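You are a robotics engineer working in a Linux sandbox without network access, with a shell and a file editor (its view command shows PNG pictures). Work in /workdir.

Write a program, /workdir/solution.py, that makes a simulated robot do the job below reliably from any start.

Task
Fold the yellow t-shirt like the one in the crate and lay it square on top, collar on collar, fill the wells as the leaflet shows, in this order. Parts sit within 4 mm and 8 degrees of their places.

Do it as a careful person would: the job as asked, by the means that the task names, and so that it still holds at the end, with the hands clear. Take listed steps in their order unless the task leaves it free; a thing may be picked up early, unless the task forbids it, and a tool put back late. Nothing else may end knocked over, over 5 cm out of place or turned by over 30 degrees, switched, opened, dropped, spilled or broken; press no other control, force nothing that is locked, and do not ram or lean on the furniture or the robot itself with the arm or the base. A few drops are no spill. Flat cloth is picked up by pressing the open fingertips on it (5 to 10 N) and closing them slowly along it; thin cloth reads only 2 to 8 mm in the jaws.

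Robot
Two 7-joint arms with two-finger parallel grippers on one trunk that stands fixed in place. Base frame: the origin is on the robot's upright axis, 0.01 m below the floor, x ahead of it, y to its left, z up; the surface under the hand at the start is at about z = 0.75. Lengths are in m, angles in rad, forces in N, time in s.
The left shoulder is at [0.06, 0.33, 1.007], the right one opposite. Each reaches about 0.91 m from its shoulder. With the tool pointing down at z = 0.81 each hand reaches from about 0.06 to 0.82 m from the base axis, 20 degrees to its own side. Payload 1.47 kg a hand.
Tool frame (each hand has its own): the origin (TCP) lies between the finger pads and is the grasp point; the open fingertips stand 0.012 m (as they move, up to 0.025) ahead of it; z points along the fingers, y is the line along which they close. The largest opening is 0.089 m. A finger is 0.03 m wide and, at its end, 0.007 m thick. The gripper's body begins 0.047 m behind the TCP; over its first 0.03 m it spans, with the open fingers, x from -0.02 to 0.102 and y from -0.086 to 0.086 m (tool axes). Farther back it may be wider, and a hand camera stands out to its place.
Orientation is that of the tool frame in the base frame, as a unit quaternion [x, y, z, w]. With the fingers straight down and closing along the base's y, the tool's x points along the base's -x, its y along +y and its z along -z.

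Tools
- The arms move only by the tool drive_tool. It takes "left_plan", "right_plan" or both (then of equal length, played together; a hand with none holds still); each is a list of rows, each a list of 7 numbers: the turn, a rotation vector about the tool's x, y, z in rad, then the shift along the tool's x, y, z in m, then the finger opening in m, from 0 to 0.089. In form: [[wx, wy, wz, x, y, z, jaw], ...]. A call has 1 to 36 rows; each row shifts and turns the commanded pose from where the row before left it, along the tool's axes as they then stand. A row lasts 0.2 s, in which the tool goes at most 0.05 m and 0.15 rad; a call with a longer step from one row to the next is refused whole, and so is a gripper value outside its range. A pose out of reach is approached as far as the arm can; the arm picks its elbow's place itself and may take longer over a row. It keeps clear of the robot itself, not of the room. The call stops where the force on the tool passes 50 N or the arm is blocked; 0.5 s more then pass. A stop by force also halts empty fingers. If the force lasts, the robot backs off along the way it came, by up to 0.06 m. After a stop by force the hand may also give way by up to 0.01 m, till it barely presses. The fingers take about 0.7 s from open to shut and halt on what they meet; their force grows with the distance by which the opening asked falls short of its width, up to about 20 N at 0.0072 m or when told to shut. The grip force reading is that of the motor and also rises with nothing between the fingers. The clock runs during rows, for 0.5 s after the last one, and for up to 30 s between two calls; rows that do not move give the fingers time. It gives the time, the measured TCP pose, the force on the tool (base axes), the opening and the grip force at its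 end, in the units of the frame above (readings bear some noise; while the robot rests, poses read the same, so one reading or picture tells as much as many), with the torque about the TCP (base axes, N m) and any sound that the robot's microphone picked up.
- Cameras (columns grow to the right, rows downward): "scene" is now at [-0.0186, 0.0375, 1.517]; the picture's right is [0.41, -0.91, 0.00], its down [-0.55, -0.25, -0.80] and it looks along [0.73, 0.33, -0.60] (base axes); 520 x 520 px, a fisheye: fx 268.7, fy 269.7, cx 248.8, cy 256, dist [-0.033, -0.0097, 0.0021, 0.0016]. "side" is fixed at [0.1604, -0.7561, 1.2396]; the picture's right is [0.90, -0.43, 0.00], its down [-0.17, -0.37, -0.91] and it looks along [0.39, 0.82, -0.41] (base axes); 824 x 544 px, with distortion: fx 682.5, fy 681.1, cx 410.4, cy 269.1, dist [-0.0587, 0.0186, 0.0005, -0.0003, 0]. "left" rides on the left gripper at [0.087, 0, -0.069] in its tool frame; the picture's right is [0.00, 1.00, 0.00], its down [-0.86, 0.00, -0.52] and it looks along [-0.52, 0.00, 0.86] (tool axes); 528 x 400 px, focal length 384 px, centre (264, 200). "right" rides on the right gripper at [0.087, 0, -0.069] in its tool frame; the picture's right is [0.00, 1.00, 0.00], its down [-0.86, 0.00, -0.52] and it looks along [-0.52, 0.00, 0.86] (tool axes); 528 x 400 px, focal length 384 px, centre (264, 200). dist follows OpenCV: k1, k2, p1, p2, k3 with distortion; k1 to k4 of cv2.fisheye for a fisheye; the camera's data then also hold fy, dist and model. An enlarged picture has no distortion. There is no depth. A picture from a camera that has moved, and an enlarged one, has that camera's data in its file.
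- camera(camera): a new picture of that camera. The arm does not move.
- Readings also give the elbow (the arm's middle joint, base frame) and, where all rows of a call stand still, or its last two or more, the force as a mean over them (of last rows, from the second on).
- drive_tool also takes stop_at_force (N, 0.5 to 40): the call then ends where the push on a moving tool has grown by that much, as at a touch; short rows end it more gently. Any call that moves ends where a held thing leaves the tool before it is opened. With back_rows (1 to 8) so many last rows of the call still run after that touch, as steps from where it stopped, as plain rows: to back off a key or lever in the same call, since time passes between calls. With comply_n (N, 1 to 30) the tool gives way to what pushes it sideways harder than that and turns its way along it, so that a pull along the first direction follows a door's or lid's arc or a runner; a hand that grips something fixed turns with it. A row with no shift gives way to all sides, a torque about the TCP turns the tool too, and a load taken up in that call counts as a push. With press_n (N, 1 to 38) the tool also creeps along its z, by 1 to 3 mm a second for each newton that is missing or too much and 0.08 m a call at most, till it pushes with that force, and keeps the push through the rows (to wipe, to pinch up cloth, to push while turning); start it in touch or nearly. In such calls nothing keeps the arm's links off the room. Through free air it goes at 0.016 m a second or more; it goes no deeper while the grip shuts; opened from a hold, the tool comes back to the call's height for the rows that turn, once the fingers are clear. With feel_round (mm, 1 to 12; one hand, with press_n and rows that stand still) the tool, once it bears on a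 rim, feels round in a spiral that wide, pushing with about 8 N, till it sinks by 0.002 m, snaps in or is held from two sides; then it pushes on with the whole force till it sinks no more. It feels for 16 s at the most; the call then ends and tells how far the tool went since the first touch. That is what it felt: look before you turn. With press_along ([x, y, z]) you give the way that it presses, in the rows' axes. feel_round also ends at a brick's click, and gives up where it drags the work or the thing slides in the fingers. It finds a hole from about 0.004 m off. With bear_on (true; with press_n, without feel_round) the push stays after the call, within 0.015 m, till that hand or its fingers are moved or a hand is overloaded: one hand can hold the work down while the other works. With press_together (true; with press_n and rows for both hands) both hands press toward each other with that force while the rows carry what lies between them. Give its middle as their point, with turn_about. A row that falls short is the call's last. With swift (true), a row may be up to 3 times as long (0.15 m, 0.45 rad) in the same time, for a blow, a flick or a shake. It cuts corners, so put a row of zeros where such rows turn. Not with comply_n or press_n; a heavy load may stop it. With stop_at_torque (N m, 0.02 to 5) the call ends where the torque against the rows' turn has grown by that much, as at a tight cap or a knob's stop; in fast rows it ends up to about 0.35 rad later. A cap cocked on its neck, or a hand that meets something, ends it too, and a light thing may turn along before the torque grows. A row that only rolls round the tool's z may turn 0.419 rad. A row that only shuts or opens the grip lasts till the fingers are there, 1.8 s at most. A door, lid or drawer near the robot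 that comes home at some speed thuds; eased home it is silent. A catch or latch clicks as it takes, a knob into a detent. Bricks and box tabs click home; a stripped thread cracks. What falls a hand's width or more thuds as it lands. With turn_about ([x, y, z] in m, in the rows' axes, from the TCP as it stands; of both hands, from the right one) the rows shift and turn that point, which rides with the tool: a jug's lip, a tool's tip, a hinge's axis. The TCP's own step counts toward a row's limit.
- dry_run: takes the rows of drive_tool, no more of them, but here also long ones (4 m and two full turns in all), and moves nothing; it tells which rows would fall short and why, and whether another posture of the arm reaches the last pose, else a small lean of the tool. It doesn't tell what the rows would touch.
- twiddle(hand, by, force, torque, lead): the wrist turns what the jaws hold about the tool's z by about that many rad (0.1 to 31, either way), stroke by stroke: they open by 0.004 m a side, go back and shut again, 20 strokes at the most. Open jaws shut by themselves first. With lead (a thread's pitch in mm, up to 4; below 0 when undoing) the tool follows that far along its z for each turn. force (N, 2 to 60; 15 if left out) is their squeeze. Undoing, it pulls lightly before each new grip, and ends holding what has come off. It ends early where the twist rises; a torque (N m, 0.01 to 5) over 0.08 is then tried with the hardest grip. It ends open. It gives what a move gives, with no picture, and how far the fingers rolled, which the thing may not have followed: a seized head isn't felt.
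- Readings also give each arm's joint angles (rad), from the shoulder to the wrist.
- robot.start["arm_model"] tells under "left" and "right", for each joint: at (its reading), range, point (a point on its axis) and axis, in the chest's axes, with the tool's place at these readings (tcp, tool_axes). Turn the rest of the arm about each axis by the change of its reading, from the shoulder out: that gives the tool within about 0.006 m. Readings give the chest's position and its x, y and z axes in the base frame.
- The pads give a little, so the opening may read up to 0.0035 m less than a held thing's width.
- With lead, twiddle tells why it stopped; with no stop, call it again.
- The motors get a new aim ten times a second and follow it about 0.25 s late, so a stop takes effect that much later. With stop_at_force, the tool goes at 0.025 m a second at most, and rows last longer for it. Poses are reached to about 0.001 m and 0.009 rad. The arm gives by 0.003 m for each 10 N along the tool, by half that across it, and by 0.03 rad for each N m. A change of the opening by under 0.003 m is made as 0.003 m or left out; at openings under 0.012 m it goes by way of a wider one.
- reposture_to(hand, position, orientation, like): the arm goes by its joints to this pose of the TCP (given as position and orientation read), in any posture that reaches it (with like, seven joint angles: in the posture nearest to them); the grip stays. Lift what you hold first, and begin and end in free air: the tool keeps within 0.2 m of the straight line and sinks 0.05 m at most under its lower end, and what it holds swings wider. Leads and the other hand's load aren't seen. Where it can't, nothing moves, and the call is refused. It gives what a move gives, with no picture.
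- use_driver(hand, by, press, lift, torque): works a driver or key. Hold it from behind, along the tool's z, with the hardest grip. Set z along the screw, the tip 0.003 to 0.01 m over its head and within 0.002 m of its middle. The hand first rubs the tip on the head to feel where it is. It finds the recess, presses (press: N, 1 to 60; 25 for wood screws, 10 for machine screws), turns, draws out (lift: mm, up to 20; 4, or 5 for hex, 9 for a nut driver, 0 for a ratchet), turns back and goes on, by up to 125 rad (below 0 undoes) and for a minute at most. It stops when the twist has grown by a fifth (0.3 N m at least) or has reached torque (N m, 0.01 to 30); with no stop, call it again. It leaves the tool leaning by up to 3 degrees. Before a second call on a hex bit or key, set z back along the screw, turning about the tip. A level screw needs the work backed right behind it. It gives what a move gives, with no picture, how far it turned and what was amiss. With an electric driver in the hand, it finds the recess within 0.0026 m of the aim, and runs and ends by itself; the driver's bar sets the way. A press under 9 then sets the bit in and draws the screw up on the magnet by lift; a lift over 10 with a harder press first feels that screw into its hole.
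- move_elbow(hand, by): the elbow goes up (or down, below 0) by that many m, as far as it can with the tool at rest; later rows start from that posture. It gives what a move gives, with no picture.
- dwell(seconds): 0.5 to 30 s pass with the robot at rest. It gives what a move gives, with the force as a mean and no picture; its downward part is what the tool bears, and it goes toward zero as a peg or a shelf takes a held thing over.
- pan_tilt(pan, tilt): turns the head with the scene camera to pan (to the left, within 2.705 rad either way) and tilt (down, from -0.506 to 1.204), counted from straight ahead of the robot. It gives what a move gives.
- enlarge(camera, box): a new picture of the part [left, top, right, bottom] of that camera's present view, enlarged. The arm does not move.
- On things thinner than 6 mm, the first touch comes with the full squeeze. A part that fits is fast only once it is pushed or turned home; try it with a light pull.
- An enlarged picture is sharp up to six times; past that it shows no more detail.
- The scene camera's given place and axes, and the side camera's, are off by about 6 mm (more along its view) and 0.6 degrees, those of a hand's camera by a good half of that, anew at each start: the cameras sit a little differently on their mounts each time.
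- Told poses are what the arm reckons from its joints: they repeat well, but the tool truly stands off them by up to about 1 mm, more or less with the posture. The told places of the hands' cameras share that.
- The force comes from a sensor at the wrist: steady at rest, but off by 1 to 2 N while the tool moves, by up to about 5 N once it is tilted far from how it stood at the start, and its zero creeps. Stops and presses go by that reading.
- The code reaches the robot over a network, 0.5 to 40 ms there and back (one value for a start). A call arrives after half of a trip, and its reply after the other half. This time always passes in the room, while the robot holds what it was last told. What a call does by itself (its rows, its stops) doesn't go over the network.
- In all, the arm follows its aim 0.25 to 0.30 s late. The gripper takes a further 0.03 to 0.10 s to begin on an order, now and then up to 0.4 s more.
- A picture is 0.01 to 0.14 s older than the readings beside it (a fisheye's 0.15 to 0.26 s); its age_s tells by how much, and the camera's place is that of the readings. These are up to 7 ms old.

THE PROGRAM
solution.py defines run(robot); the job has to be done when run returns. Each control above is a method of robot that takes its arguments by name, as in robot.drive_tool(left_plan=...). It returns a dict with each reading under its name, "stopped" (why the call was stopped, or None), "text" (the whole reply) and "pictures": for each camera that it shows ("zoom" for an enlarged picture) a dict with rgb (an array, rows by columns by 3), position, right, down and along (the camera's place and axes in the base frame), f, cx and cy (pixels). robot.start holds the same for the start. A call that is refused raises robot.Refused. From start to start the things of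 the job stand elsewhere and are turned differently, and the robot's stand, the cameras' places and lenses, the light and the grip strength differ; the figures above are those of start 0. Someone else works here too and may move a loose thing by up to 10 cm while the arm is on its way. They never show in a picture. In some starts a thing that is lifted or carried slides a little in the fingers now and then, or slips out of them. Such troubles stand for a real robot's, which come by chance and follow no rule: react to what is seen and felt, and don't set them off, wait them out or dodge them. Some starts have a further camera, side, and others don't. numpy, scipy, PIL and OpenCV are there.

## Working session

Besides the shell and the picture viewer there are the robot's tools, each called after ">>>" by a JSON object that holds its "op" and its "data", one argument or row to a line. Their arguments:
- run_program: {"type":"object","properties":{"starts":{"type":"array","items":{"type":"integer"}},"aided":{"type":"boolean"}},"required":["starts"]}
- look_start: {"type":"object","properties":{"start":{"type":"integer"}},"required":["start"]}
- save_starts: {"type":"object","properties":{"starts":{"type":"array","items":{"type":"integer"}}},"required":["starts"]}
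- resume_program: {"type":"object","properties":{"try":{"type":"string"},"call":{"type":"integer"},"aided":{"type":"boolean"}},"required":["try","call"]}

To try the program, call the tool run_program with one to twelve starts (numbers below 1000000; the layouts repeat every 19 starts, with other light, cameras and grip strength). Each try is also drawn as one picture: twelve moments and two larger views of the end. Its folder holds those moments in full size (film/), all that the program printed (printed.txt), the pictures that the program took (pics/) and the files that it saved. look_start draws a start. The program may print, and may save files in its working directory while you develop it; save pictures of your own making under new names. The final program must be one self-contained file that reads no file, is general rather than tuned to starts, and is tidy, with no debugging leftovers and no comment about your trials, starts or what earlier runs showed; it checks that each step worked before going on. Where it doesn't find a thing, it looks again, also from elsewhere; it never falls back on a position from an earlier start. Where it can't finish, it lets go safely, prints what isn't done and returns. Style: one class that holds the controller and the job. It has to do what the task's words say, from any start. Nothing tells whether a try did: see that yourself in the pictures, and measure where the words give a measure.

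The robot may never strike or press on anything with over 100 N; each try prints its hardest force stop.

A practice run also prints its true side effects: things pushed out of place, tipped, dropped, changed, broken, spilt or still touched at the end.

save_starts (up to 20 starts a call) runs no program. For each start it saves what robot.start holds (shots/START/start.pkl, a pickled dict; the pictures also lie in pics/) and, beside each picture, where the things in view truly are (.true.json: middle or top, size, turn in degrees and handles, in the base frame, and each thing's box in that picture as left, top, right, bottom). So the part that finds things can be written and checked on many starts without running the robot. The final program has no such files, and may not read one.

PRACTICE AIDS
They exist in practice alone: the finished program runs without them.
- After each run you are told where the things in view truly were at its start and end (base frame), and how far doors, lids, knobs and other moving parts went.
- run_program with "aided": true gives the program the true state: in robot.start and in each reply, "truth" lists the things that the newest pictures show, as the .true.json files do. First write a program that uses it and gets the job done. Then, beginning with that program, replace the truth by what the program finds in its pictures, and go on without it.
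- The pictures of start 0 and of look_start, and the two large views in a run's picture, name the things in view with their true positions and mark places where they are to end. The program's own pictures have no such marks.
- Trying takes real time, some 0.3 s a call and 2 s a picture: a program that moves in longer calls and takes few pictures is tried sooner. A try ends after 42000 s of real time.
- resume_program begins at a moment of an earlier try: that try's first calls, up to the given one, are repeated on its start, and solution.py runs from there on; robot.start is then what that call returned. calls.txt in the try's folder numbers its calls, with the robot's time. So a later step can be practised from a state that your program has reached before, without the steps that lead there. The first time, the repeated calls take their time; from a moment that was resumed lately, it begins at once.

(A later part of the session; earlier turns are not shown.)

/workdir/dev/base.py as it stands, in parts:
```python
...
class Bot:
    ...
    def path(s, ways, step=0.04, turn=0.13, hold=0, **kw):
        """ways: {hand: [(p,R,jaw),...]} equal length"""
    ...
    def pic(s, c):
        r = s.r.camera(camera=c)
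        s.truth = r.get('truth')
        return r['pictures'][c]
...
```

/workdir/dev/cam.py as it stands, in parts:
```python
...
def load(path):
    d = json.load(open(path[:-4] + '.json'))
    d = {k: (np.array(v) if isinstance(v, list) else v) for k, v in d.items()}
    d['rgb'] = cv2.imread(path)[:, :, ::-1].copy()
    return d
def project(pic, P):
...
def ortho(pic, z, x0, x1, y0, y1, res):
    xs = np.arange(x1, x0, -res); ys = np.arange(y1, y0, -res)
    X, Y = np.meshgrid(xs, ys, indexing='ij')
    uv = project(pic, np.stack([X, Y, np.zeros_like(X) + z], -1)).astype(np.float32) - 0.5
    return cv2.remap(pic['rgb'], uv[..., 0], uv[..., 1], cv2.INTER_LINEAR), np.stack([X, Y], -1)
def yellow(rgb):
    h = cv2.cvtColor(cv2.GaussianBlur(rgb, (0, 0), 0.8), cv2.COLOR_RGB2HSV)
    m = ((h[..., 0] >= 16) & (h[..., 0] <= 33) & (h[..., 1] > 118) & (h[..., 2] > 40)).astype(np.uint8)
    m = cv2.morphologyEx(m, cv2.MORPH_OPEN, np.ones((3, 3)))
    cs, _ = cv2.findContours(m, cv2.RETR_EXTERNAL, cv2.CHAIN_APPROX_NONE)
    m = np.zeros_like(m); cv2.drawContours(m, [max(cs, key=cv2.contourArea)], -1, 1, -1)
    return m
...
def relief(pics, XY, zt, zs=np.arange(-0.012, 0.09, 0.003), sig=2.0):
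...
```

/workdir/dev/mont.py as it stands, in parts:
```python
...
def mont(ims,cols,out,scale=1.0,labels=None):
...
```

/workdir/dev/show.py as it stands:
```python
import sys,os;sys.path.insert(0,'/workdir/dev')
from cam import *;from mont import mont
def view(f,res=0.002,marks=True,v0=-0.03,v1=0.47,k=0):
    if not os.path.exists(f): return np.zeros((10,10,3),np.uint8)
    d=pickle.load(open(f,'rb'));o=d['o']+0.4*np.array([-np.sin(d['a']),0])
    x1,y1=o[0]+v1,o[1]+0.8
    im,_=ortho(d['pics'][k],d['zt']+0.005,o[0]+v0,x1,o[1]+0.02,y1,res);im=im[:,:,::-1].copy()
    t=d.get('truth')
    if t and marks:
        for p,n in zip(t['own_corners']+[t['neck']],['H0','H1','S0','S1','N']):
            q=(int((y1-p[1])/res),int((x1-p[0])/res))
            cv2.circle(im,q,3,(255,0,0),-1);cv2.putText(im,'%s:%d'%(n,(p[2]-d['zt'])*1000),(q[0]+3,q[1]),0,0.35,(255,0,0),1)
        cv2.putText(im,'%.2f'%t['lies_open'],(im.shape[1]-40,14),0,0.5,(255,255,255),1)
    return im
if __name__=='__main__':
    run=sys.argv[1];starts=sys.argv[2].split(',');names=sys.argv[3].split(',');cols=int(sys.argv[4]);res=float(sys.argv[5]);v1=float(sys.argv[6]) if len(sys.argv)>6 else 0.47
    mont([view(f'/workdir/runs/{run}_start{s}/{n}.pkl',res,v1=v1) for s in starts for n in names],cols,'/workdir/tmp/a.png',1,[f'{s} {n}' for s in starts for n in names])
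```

>>> {"op": "run_program", "data": {
  "starts": [5,8,12,13,15,16,18,24,27,31,34,35],
  "aided": true
}}

```text
start 5: the program ran to its end; ended at 70 s after 43 calls; force stops 0; side effects: none; picture: runs/008_start5/film.png
truly, at the start (base frame, m): yellow t-shirt middle [0.538, 0.395, 0.775], its own corners (two of the hem, then the upper outer ends) [[0.483, 0.374, 0.754], [0.511, 0.419, 0.751], [0.547, 0.361, 0.75], [0.542, 0.541, 0.756]], the middle of its top edge [0.58, 0.431, 0.751], 21% lying open; coffee tin middle [0.506, -0.328, 0.796], turned 65.0 degrees; honey jar middle [0.484, -0.128, 0.781], turned -164.0 degrees; nut tin middle [0.595, -0.529, 0.777], turned 84.0 degrees; soap carton middle [0.477, -0.244, 0.784], turned -68.0 degrees; folded yellow t-shirt middle [0.708, -0.233, 0.767], turned -88.0 degrees; gift crate middle [0.713, -0.282, 0.767], turned -87.0 degrees
truly, at the end (base frame, m): yellow t-shirt middle [0.58, 0.371, 0.76], its own corners (two of the hem, then the upper outer ends) [[0.453, 0.316, 0.766], [0.378, 0.505, 0.747], [0.605, 0.545, 0.777], [0.732, 0.133, 0.756]], the middle of its top edge [0.531, 0.312, 0.772], 49% lying open; coffee tin middle [0.506, -0.328, 0.796], turned 65.0 degrees; honey jar middle [0.484, -0.128, 0.781], turned -164.0 degrees; nut tin middle [0.595, -0.529, 0.777], turned 84.0 degrees; soap carton middle [0.477, -0.244, 0.784], turned -68.0 degrees

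start 8: the program ran to its end; ended at 71 s after 43 calls; force stops 0; side effects: none; picture: runs/008_start8/film.png
truly, at the start (base frame, m): yellow t-shirt middle [0.677, 0.432, 0.76], its own corners (two of the hem, then the upper outer ends) [[0.619, 0.421, 0.739], [0.654, 0.462, 0.735], [0.68, 0.398, 0.734], [0.706, 0.576, 0.74]], the middle of its top edge [0.724, 0.462, 0.735], 20% lying open; coffee tin middle [0.507, -0.034, 0.781], turned 165.0 degrees; honey jar middle [0.474, -0.312, 0.766], turned 176.0 degrees; nut tin middle [0.489, -0.451, 0.761], turned 61.0 degrees; soap carton middle [0.504, -0.11, 0.768], turned -134.0 degrees; folded yellow t-shirt middle [0.704, -0.153, 0.752], turned -92.0 degrees; gift crate middle [0.706, -0.203, 0.751], turned -91.0 degrees
truly, at the end (base frame, m): yellow t-shirt middle [0.663, 0.512, 0.751], its own corners (two of the hem, then the upper outer ends) [[0.578, 0.539, 0.735], [0.595, 0.582, 0.735], [0.681, 0.63, 0.763], [0.635, 0.248, 0.74]], the middle of its top edge [0.581, 0.502, 0.735], 30% lying open; coffee tin middle [0.507, -0.034, 0.781], turned 165.0 degrees; honey jar middle [0.474, -0.312, 0.766], turned 176.0 degrees; nut tin middle [0.489, -0.451, 0.761], turned 61.0 degrees; soap carton middle [0.504, -0.11, 0.768], turned -134.0 degrees

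start 12: the program ran to its end; ended at 72 s after 43 calls; force stops 0; side effects: none; picture: runs/008_start12/film.png
truly, at the start (base frame, m): yellow t-shirt middle [0.618, 0.437, 0.761], its own corners (two of the hem, then the upper outer ends) [[0.559, 0.428, 0.74], [0.597, 0.467, 0.737], [0.619, 0.402, 0.736], [0.654, 0.578, 0.742]], the middle of its top edge [0.667, 0.463, 0.737], 20% lying open; coffee tin middle [0.539, -0.23, 0.782], turned -155.0 degrees; honey jar middle [0.549, -0.112, 0.767], turned 104.0 degrees; nut tin middle [0.532, -0.397, 0.763], turned -76.0 degrees; soap carton middle [0.554, -0.036, 0.77], turned 80.0 degrees; gift crate middle [0.748, -0.157, 0.753], turned -90.0 degrees; folded yellow t-shirt middle [0.744, -0.108, 0.753], turned -90.0 degrees
truly, at the end (base frame, m): yellow t-shirt middle [0.649, 0.374, 0.74], its own corners (two of the hem, then the upper outer ends) [[0.5, 0.291, 0.751], [0.443, 0.504, 0.687], [0.709, 0.635, 0.757], [0.774, 0.128, 0.752]], the middle of its top edge [0.644, 0.379, 0.747], 66% lying open; coffee tin middle [0.539, -0.23, 0.782], turned -155.0 degrees; honey jar middle [0.549, -0.112, 0.767], turned 104.0 degrees; nut tin middle [0.532, -0.397, 0.763], turned -76.0 degrees; soap carton middle [0.554, -0.036, 0.77], turned 80.0 degrees

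start 13: the program ran to its end; ended at 68 s after 43 calls; force stops 0; side effects: none; picture: runs/008_start13/film.png
truly, at the start (base frame, m): yellow t-shirt middle [0.67, 0.317, 0.764], its own corners (two of the hem, then the upper outer ends) [[0.611, 0.313, 0.743], [0.65, 0.349, 0.74], [0.669, 0.282, 0.739], [0.715, 0.456, 0.745]], the middle of its top edge [0.72, 0.341, 0.74], 21% lying open; coffee tin middle [0.466, -0.247, 0.785], turned -179.0 degrees; honey jar middle [0.444, -0.131, 0.77], turned -75.0 degrees; nut tin middle [0.41, -0.386, 0.766], turned -109.0 degrees; soap carton middle [0.461, -0.025, 0.773], turned 100.0 degrees; folded yellow t-shirt middle [0.664, -0.228, 0.756], turned -96.0 degrees; gift crate middle [0.663, -0.278, 0.756], turned -95.0 degrees
truly, at the end (base frame, m): yellow t-shirt middle [0.527, 0.255, 0.736], its own corners (two of the hem, then the upper outer ends) [[0.441, 0.08, 0.744], [0.442, 0.263, 0.584], [0.498, 0.501, 0.751], [0.746, 0.096, 0.748]], the middle of its top edge [0.524, 0.265, 0.769], 44% lying open; coffee tin middle [0.466, -0.247, 0.785], turned -179.0 degrees; honey jar middle [0.444, -0.131, 0.77], turned -75.0 degrees; nut tin middle [0.41, -0.386, 0.766], turned -109.0 degrees; soap carton middle [0.461, -0.025, 0.773], turned 100.0 degrees; gift crate middle [0.663, -0.278, 0.756], turned -95.0 degrees

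start 15: the program ran to its end; ended at 74 s after 43 calls; force stops 0; side effects: none; picture: runs/008_start15/film.png
truly, at the start (base frame, m): yellow t-shirt middle [0.639, 0.482, 0.775], its own corners (two of the hem, then the upper outer ends) [[0.589, 0.449, 0.754], [0.607, 0.5, 0.75], [0.655, 0.451, 0.75], [0.612, 0.625, 0.756]], the middle of its top edge [0.672, 0.527, 0.75], 20% lying open; coffee tin middle [0.524, -0.252, 0.796], turned -132.0 degrees; honey jar middle [0.527, -0.062, 0.781], turned 51.0 degrees; nut tin middle [0.542, -0.396, 0.777], turned 108.0 degrees; soap carton middle [0.551, -0.134, 0.784], turned -106.0 degrees; folded yellow t-shirt middle [0.741, -0.117, 0.767], turned -84.0 degrees; gift crate middle [0.75, -0.166, 0.767], turned -84.0 degrees
truly, at the end (base frame, m): yellow t-shirt middle [0.613, 0.429, 0.755], its own corners (two of the hem, then the upper outer ends) [[0.451, 0.267, 0.752], [0.369, 0.546, 0.741], [0.674, 0.669, 0.757], [0.766, 0.189, 0.764]], the middle of its top edge [0.652, 0.445, 0.761], 69% lying open; coffee tin middle [0.524, -0.252, 0.796], turned -132.0 degrees; honey jar middle [0.527, -0.062, 0.781], turned 51.0 degrees; nut tin middle [0.542, -0.396, 0.777], turned 108.0 degrees; soap carton middle [0.551, -0.134, 0.784], turned -106.0 degrees

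start 16: the program ran to its end; ended at 72 s after 43 calls; force stops 0; side effects: none; picture: runs/008_start16/film.png
truly, at the start (base frame, m): yellow t-shirt middle [0.749, 0.433, 0.762], its own corners (two of the hem, then the upper outer ends) [[0.69, 0.421, 0.741], [0.726, 0.462, 0.737], [0.752, 0.398, 0.736], [0.777, 0.576, 0.742]], the middle of its top edge [0.796, 0.462, 0.737], 20% lying open; coffee tin middle [0.473, -0.254, 0.783], turned 105.0 degrees; honey jar middle [0.522, -0.085, 0.768], turned -67.0 degrees; nut tin middle [0.495, -0.425, 0.763], turned 93.0 degrees; soap carton middle [0.525, -0.177, 0.77], turned -113.0 degrees; folded yellow t-shirt middle [0.721, -0.213, 0.754], turned -96.0 degrees; gift crate middle [0.718, -0.262, 0.753], turned -96.0 degrees
truly, at the end (base frame, m): yellow t-shirt middle [0.629, 0.424, 0.747], its own corners (two of the hem, then the upper outer ends) [[0.487, 0.45, 0.739], [0.532, 0.509, 0.747], [0.635, 0.538, 0.773], [0.752, 0.187, 0.744]], the middle of its top edge [0.575, 0.387, 0.764], 36% lying open; coffee tin middle [0.473, -0.254, 0.783], turned 105.0 degrees; honey jar middle [0.522, -0.085, 0.768], turned -67.0 degrees; nut tin middle [0.495, -0.425, 0.763], turned 93.0 degrees; soap carton middle [0.525, -0.177, 0.77], turned -113.0 degrees

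start 18: the program ran to its end; ended at 69 s after 43 calls; force stops 0; side effects: none; picture: runs/008_start18/film.png
truly, at the start (base frame, m): yellow t-shirt middle [0.765, 0.374, 0.758], its own corners (two of the hem, then the upper outer ends) [[0.713, 0.346, 0.737], [0.734, 0.395, 0.733], [0.778, 0.342, 0.733], [0.75, 0.519, 0.739]], the middle of its top edge [0.801, 0.416, 0.733], 20% lying open; coffee tin middle [0.542, -0.307, 0.779], turned -84.0 degrees; honey jar middle [0.545, -0.045, 0.764], turned -33.0 degrees; nut tin middle [0.521, -0.49, 0.76], turned -94.0 degrees; soap carton middle [0.53, -0.183, 0.767], turned 57.0 degrees; gift crate middle [0.75, -0.266, 0.75], turned -95.0 degrees; folded yellow t-shirt middle [0.751, -0.216, 0.75], turned -95.0 degrees
truly, at the end (base frame, m): yellow t-shirt middle [0.612, 0.253, 0.732], its own corners (two of the hem, then the upper outer ends) [[0.516, 0.084, 0.739], [0.48, 0.212, 0.568], [0.547, 0.494, 0.739], [0.852, 0.129, 0.757]], the middle of its top edge [0.634, 0.265, 0.772], 45% lying open; coffee tin middle [0.542, -0.307, 0.779], turned -84.0 degrees; honey jar middle [0.545, -0.045, 0.764], turned -33.0 degrees; nut tin middle [0.521, -0.49, 0.76], turned -94.0 degrees; soap carton middle [0.53, -0.183, 0.767], turned 57.0 degrees

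start 24: the program ran to its end; ended at 68 s after 43 calls; force stops 0; side effects: none; picture: runs/008_start24/film.png
truly, at the start (base frame, m): yellow t-shirt middle [0.538, 0.395, 0.77], its own corners (two of the hem, then the upper outer ends) [[0.483, 0.374, 0.749], [0.511, 0.419, 0.745], [0.547, 0.361, 0.745], [0.542, 0.541, 0.751]], the middle of its top edge [0.58, 0.431, 0.745], 21% lying open; coffee tin middle [0.506, -0.328, 0.791], turned 65.0 degrees; honey jar middle [0.484, -0.128, 0.776], turned -164.0 degrees; nut tin middle [0.595, -0.529, 0.772], turned 84.0 degrees; soap carton middle [0.477, -0.244, 0.779], turned -68.0 degrees; gift crate middle [0.713, -0.282, 0.762], turned -87.0 degrees; folded yellow t-shirt middle [0.708, -0.233, 0.762], turned -88.0 degrees
truly, at the end (base frame, m): yellow t-shirt middle [0.614, 0.305, 0.749], its own corners (two of the hem, then the upper outer ends) [[0.438, 0.122, 0.756], [0.374, 0.413, 0.718], [0.655, 0.553, 0.755], [0.779, 0.078, 0.759]], the middle of its top edge [0.648, 0.324, 0.753], 69% lying open; coffee tin middle [0.506, -0.328, 0.791], turned 65.0 degrees; honey jar middle [0.484, -0.128, 0.776], turned -164.0 degrees; nut tin middle [0.595, -0.529, 0.772], turned 84.0 degrees; soap carton middle [0.477, -0.244, 0.779], turned -68.0 degrees

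start 27: the program ran to its end; ended at 71 s after 43 calls; force stops 0; side effects: none; picture: runs/008_start27/film.png
truly, at the start (base frame, m): yellow t-shirt middle [0.677, 0.432, 0.768], its own corners (two of the hem, then the upper outer ends) [[0.619, 0.421, 0.748], [0.654, 0.462, 0.744], [0.68, 0.398, 0.743], [0.706, 0.576, 0.749]], the middle of its top edge [0.724, 0.462, 0.744], 20% lying open; coffee tin middle [0.507, -0.034, 0.789], turned 165.0 degrees; honey jar middle [0.474, -0.312, 0.774], turned 176.0 degrees; nut tin middle [0.489, -0.451, 0.77], turned 61.0 degrees; soap carton middle [0.504, -0.11, 0.777], turned -134.0 degrees; gift crate middle [0.706, -0.203, 0.76], turned -91.0 degrees; folded yellow t-shirt middle [0.704, -0.153, 0.76], turned -92.0 degrees
truly, at the end (base frame, m): yellow t-shirt middle [0.614, 0.495, 0.757], its own corners (two of the hem, then the upper outer ends) [[0.466, 0.523, 0.768], [0.506, 0.557, 0.745], [0.561, 0.607, 0.778], [0.651, 0.226, 0.746]], the middle of its top edge [0.578, 0.47, 0.768], 33% lying open; coffee tin middle [0.507, -0.034, 0.789], turned 165.0 degrees; honey jar middle [0.474, -0.312, 0.774], turned 176.0 degrees; nut tin middle [0.489, -0.451, 0.77], turned 61.0 degrees; soap carton middle [0.504, -0.11, 0.777], turned -134.0 degrees

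start 31: the program ran to its end; ended at 70 s after 43 calls; force stops 0; side effects: none; picture: runs/008_start31/film.png
truly, at the start (base frame, m): yellow t-shirt middle [0.618, 0.437, 0.759], its own corners (two of the hem, then the upper outer ends) [[0.559, 0.428, 0.738], [0.597, 0.467, 0.734], [0.619, 0.402, 0.733], [0.654, 0.578, 0.739]], the middle of its top edge [0.667, 0.463, 0.734], 20% lying open; coffee tin middle [0.539, -0.23, 0.78], turned -155.0 degrees; honey jar middle [0.549, -0.112, 0.765], turned 104.0 degrees; nut tin middle [0.532, -0.397, 0.76], turned -76.0 degrees; soap carton middle [0.554, -0.036, 0.767], turned 80.0 degrees; folded yellow t-shirt middle [0.744, -0.108, 0.751], turned -90.0 degrees; gift crate middle [0.748, -0.157, 0.75], turned -90.0 degrees
truly, at the end (base frame, m): yellow t-shirt middle [0.623, 0.521, 0.748], its own corners (two of the hem, then the upper outer ends) [[0.484, 0.544, 0.749], [0.583, 0.518, 0.734], [0.616, 0.656, 0.779], [0.755, 0.281, 0.735]], the middle of its top edge [0.573, 0.466, 0.762], 35% lying open; coffee tin middle [0.539, -0.23, 0.78], turned -155.0 degrees; honey jar middle [0.549, -0.112, 0.765], turned 104.0 degrees; nut tin middle [0.532, -0.397, 0.76], turned -76.0 degrees; soap carton middle [0.554, -0.036, 0.767], turned 80.0 degrees

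start 34: the program ran to its end; ended at 76 s after 43 calls; force stops 0; side effects: none; picture: runs/008_start34/film.png
truly, at the start (base frame, m): yellow t-shirt middle [0.639, 0.482, 0.768], its own corners (two of the hem, then the upper outer ends) [[0.589, 0.449, 0.747], [0.607, 0.5, 0.743], [0.655, 0.451, 0.742], [0.612, 0.625, 0.748]], the middle of its top edge [0.672, 0.527, 0.743], 20% lying open; coffee tin middle [0.524, -0.252, 0.789], turned -132.0 degrees; honey jar middle [0.527, -0.062, 0.774], turned 51.0 degrees; nut tin middle [0.542, -0.396, 0.769], turned 108.0 degrees; soap carton middle [0.551, -0.134, 0.776], turned -106.0 degrees; gift crate middle [0.75, -0.166, 0.759], turned -84.0 degrees; folded yellow t-shirt middle [0.741, -0.117, 0.76], turned -84.0 degrees
truly, at the end (base frame, m): yellow t-shirt middle [0.61, 0.532, 0.754], its own corners (two of the hem, then the upper outer ends) [[0.513, 0.52, 0.75], [0.473, 0.571, 0.743], [0.623, 0.676, 0.753], [0.743, 0.292, 0.75]], the middle of its top edge [0.548, 0.476, 0.764], 38% lying open; coffee tin middle [0.524, -0.252, 0.789], turned -132.0 degrees; honey jar middle [0.527, -0.062, 0.774], turned 51.0 degrees; nut tin middle [0.542, -0.396, 0.769], turned 108.0 degrees; soap carton middle [0.551, -0.134, 0.776], turned -106.0 degrees

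start 35: the program ran to its end; ended at 75 s after 43 calls; force stops 0; side effects: none; picture: runs/008_start35/film.png
truly, at the start (base frame, m): yellow t-shirt middle [0.749, 0.433, 0.774], its own corners (two of the hem, then the upper outer ends) [[0.69, 0.421, 0.753], [0.726, 0.462, 0.749], [0.752, 0.398, 0.748], [0.777, 0.576, 0.754]], the middle of its top edge [0.796, 0.462, 0.749], 20% lying open; coffee tin middle [0.473, -0.254, 0.795], turned 105.0 degrees; honey jar middle [0.522, -0.085, 0.78], turned -67.0 degrees; nut tin middle [0.495, -0.425, 0.775], turned 93.0 degrees; soap carton middle [0.525, -0.177, 0.782], turned -113.0 degrees
truly, at the end (base frame, m): yellow t-shirt middle [0.658, 0.395, 0.762], its own corners (two of the hem, then the upper outer ends) [[0.58, 0.451, 0.771], [0.546, 0.464, 0.749], [0.614, 0.512, 0.789], [0.696, 0.125, 0.754]], the middle of its top edge [0.632, 0.374, 0.756], 35% lying open; coffee tin middle [0.473, -0.254, 0.795], turned 105.0 degrees; honey jar middle [0.522, -0.085, 0.78], turned -67.0 degrees; nut tin middle [0.495, -0.425, 0.775], turned 93.0 degrees; soap carton middle [0.525, -0.177, 0.782], turned -113.0 degrees
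```

```bash
cd /workdir; python dev/show.py 008 5,8,12,13,15,16,18,24,27,31,34,35 s1,s2,s3 6 0.0024 0.5; cat runs/008_start24/log.txt | cut -c1-200; for s in 5 8 12 13 15 16 18 24 27 31 34 35; do echo $s $(grep -A2 nips runs/008_start$s/log.txt | grep -o 'F \[.*' | awk '{print $4,$6}'); done
```

```text
[1|0.0] {'centre': [0.538, 0.395, 0.77], 'top_z': 0.824, 'own_corners': [[0.483, 0.374, 0.749], [0.511, 0.419, 0.745], [0.547, 0.361, 0.745], [0.542, 0.541, 0.751]], 'lies_open': 0.21, 'neck': [0.58, 
[3|3.2] right [-0.745, -0.815, 0.431, 2.342, 0.44, 1.3, -0.463]
[5|6.3] left [-0.586, -0.576, 0.393, 2.199, 0.377, 0.967, -0.328]
[6|7.7] nips {'left': (array([0.636, 0.159]), array([-0.1,  0. ]))}
[30|12.1] left [0.5402, 0.5305, 0.7745] F [-0.3, -0.1, 2.5] w 0.0597 0.8
[48|13.6] left [0.5389, 0.5303, 0.7759] F [0.2, -0.2, -0.2] w 0.0023 27.8
[98|18.4] left [0.8057, 0.0731, 0.7814] F [-0.4, 0.0, 0.2] w 0.0023 27.8
[116|28.7] {'centre': [0.599, 0.275, 0.752], 'top_z': 0.783, 'own_corners': [[0.51, 0.31, 0.761], [0.382, 0.334, 0.683], [0.508, 0.476, 0.753], [0.815, 0.069, 0.75]], 'lies_open': 0.47, 'neck': [0.624
[117|28.7] nips {'left': (array([0.395, 0.12 ]), array([0.15, 0.  ]))}
[143|34.6] left [0.514, 0.2888, 0.775] F [0.0, 0.4, 2.4] w 0.0347 0.2
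[171|36.5] left [0.5135, 0.289, 0.7748] F [0.3, 0.8, 2.2] w 0.0023 27.9
[199|38.9] left [0.4643, 0.0188, 0.7811] F [-0.1, 0.2, -0.3] w 0.0023 27.8
[224|48.5] {'centre': [0.587, 0.235, 0.749], 'top_z': 0.788, 'own_corners': [[0.458, 0.031, 0.756], [0.389, 0.3, 0.675], [0.497, 0.458, 0.753], [0.815, 0.064, 0.75]], 'lies_open': 0.64, 'neck': [0.606
[225|48.5] nips {'left': (array([0.551, 0.129]), array([0.9, 0. ]))}
[254|54.3] left [0.5149, 0.4452, 0.7716] F [0.3, 0.0, 1.0] w 0.0353 0.4
[283|56.5] left [0.5153, 0.4453, 0.7712] F [-0.4, -0.5, 4.4] w 0.0026 27.9
[328|58.8] left [0.6692, 0.5468, 0.7775] F [0.1, -0.5, -0.5] w 0.0026 27.8
[354|68.1] {'centre': [0.614, 0.305, 0.749], 'top_z': 0.78, 'own_corners': [[0.438, 0.122, 0.756], [0.374, 0.413, 0.718], [0.655, 0.553, 0.755], [0.779, 0.078, 0.759]], 'lies_open': 0.69, 'neck': [0.6
5 2.1] 0.06 0.3] 0.0021 1.6] 0.05 3.8] 0.0055 1.8] 0.0496 4.4] 0.0068
8 2.1] 0.0593 0.0] 0.0023 1.8] 0.0351 2.7] 0.0035 2.5] 0.0347 4.2] 0.0062
12 2.5] 0.06 -0.2] 0.0023 2.1] 0.035 4.0] 0.003 1.4] 0.0357 3.5] 0.0053
13 2.3] 0.06 0.0] 0.0024 2.4] 0.05 4.6] 0.0044 1.8] 0.0496 0.2] 0.002
15 2.1] 0.0596 0.0] 0.0019 2.5] 0.0348 2.9] 0.0022 1.6] 0.0355 2.9] 0.0033
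16 1.4] 0.0595 0.4] 0.0026 2.5] 0.0349 3.6] 0.0048 1.9] 0.0349 2.5] 0.0035
18 2.6] 0.06 0.2] 0.0023 2.3] 0.0499 3.4] 0.006 0.8] 0.0497 0.1] 0.0021
24 2.5] 0.0597 -0.2] 0.0023 2.4] 0.0347 2.2] 0.0023 1.0] 0.0353 4.4] 0.0026
27 2.1] 0.0595 -0.1] 0.0024 2.4] 0.0353 4.1] 0.0079 2.1] 0.0353 4.3] 0.006
31 1.8] 0.0595 0.1] 0.002 2.4] 0.0496 4.0] 0.0068 2.1] 0.05 5.1] 0.0082
34 2.8] 0.0595 0.1] 0.0026 2.2] 0.0352 2.6] 0.0032 2.5] 0.0355 5.1] 0.0067
35 1.8] 0.06 -0.1] 0.0023 2.2] 0.0347 3.5] 0.0039 1.8] 0.0352 4.7] 0.0076
```

View /workdir/tmp/a.png

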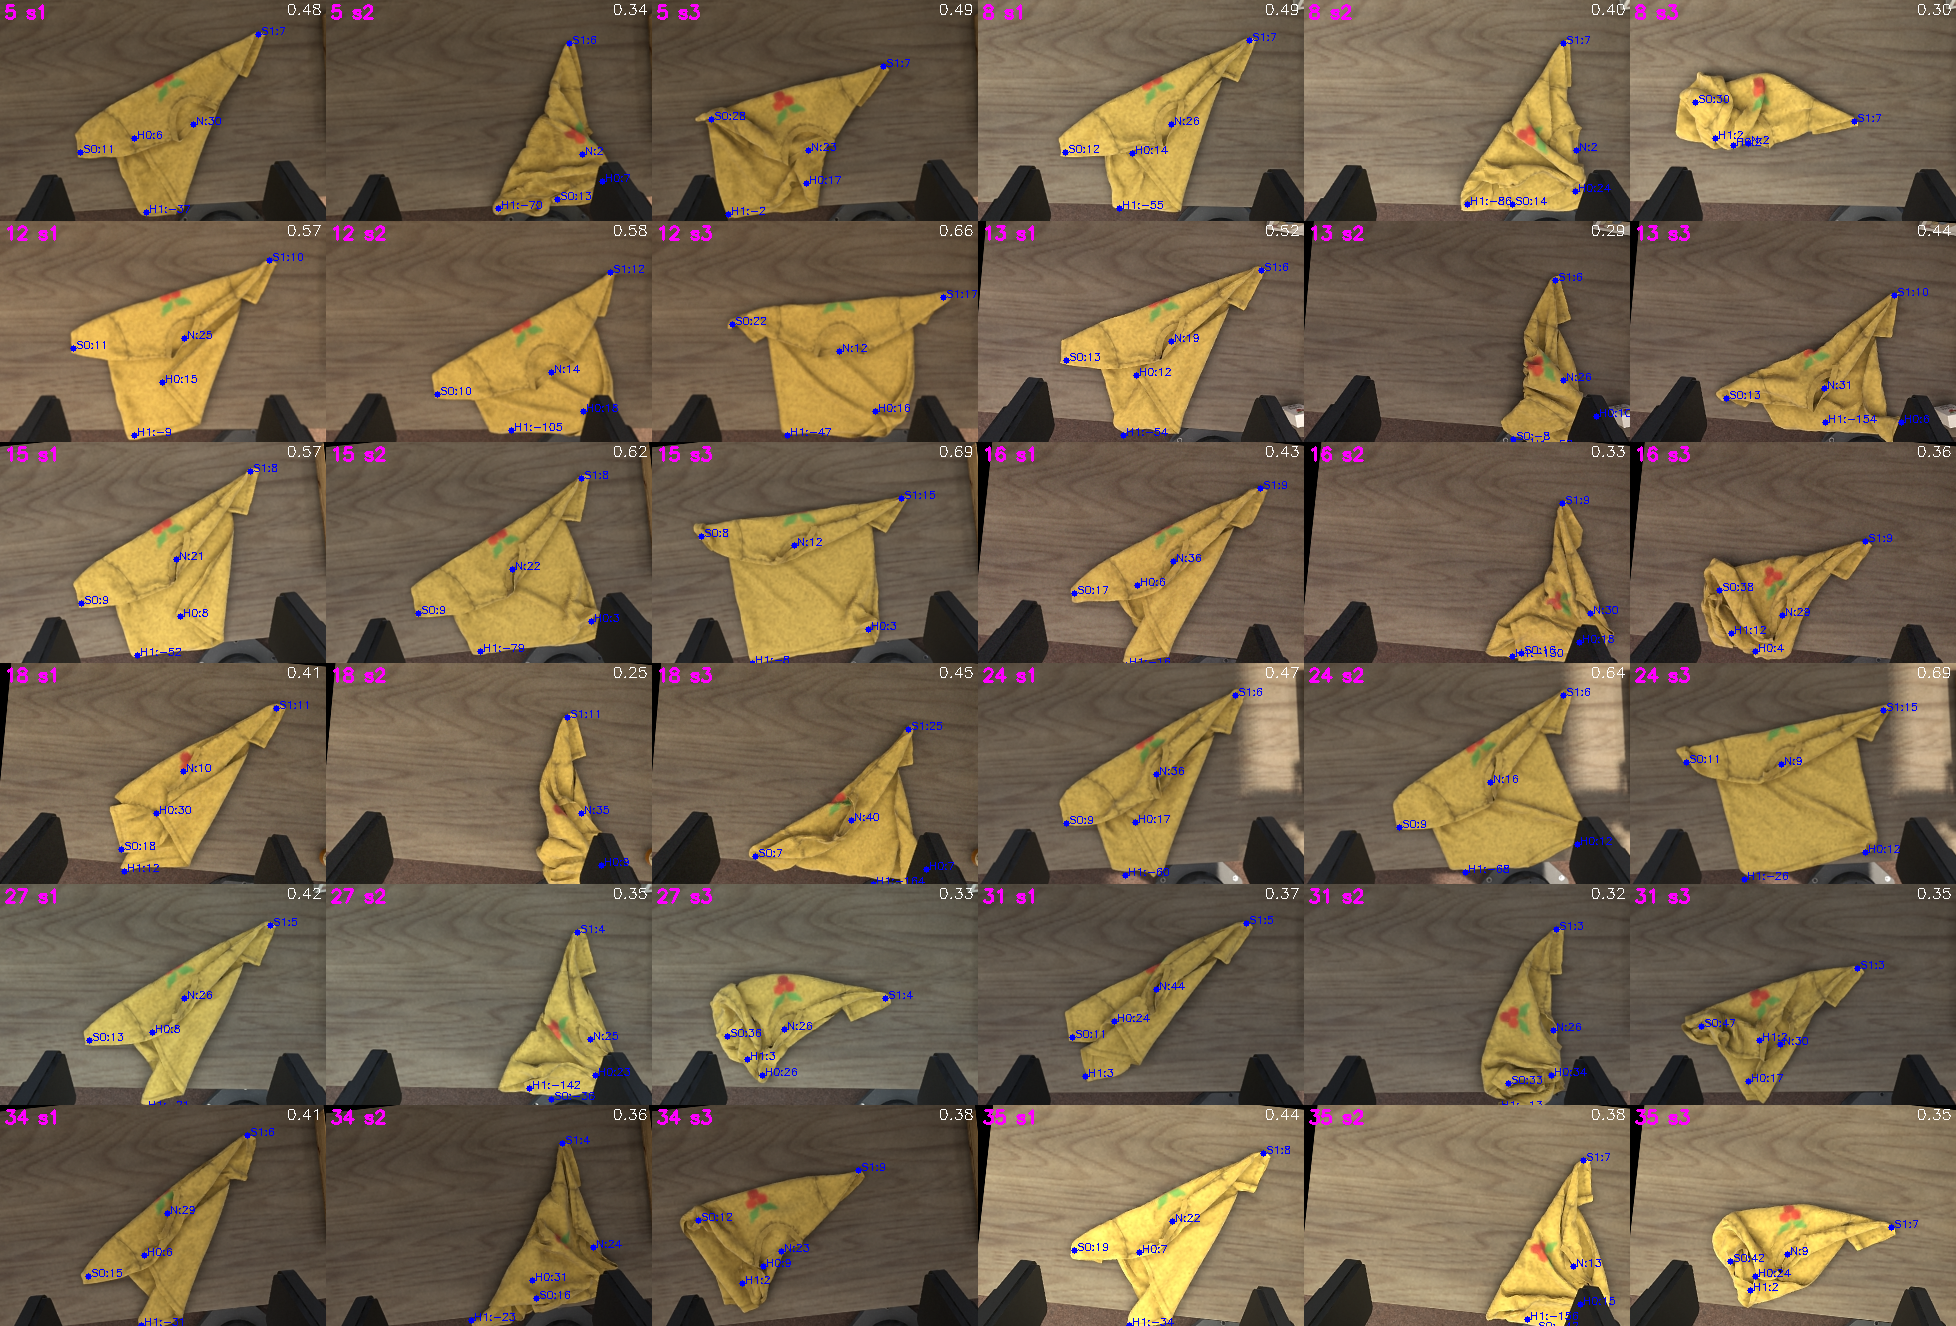

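```bash
cd /workdir; cat > dev/hm.py <<'EOF'
import sys;sys.path.insert(0,'/workdir/dev')
from cam import *;from mont import mont
def hmap(f,res=0.002):
    d=pickle.load(open(f,'rb'));a=d['a'];ev=np.array([np.cos(a),np.sin(a)]);eu=np.array([-ev[1],ev[0]])
    U,V=np.meshgrid(np.arange(0.82,0.05,-res),np.arange(0.5,-0.02,-res));XY=d['o']+U[...,None]*eu+V[...,None]*ev
    h,q=relief(d['pics'],XY,d['zt']);pic=d['pics'][0]
    def at(z):
        uv=project(pic,np.dstack([XY,d['zt']+z])).astype(np.float32)-0.5
        return cv2.remap(pic['rgb'],uv[...,0],uv[...,1],cv2.INTER_LINEAR)
    m=yellow(at(0*h+0.004))
    ring=(cv2.dilate(m,np.ones((61,61)))>cv2.dilate(m,np.ones((15,15))))&(q>0.4)&(V>0.03)
    A=np.stack([U,V,1+0*U],-1);ok=ring&(abs(h)<0.011)
    for _ in range(3):
        pl=A@np.linalg.lstsq(A[ok],h[ok],rcond=None)[0];ok=ring&(abs(h-pl)<0.003)
    return at(np.where(m,h,pl)),h-pl,m
if __name__=='__main__':
    ims=[]
    for x in sys.argv[1:]:
        r,s,n=x.split(':');im,h,m=hmap(f'/workdir/runs/{r}_start{s}/{n}.pkl')
        ims+=[im[...,::-1].copy(),cv2.applyColorMap(np.clip(h/0.04*255,0,255).astype(np.uint8),cv2.COLORMAP_TURBO)*m[...,None]]
    mont(ims,4,'/workdir/tmp/a.png',1,[x for x in sys.argv[1:] for _ in (0,1)])
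EOF
python dev/hm.py 008:12:s1 008:24:s1 008:5:s1 008:18:s1 008:24:s3 008:15:s3 008:12:s3 007:13:s1
```

```text
(no output)
```

View /workdir/tmp/a.png

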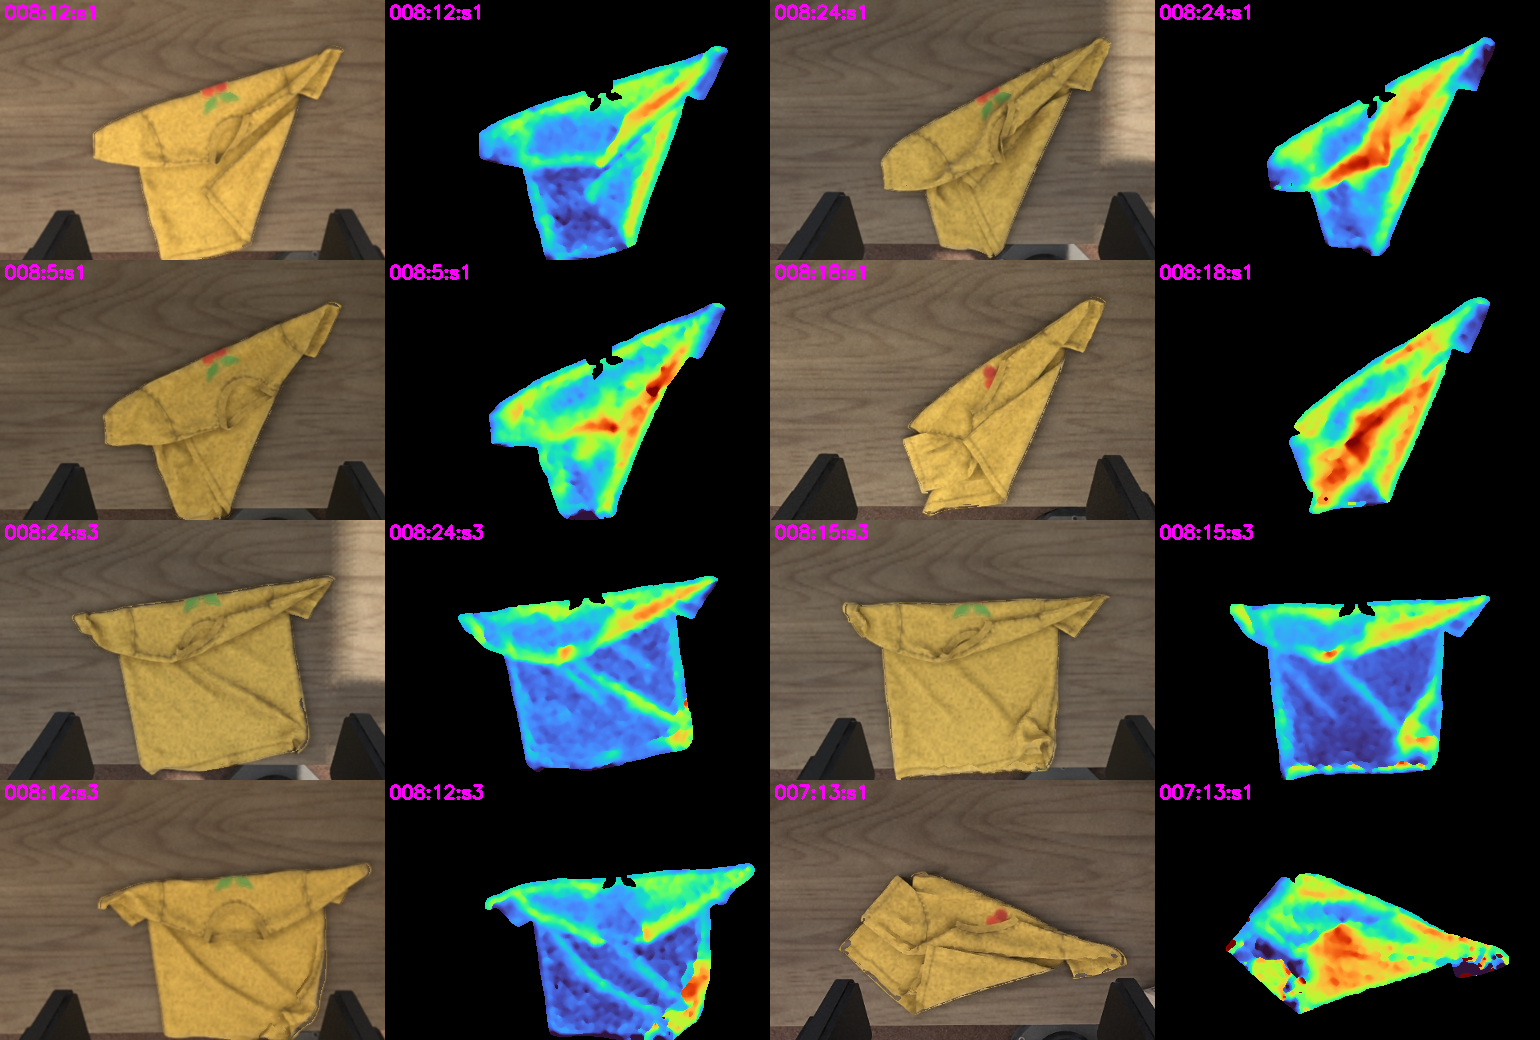

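```bash
cd /workdir; python - <<'EOF'
import sys;sys.path.insert(0,'dev')
from cam import *;from mont import mont
ims=[]
for s,n,key in [(5,'s1','neck'),(12,'s3','neck'),(24,'s1','neck'),(15,'s3',0),(12,'s3',0),(24,'s3',2),(5,'s3','neck'),(18,'s1',2)]:
    d=pickle.load(open(f'runs/008_start{s}/{n}.pkl','rb'));t=d['truth'];p=t['neck'] if key=='neck' else t['own_corners'][key]
    im,_=ortho(d['pics'][1],d['zt']+0.01,p[0]-0.1,p[0]+0.1,p[1]-0.1,p[1]+0.1,0.0005);ims.append(im[...,::-1].copy())
mont(ims,4,'tmp/a.png',1,['']*8)
EOF
```

```text
(no output)
```

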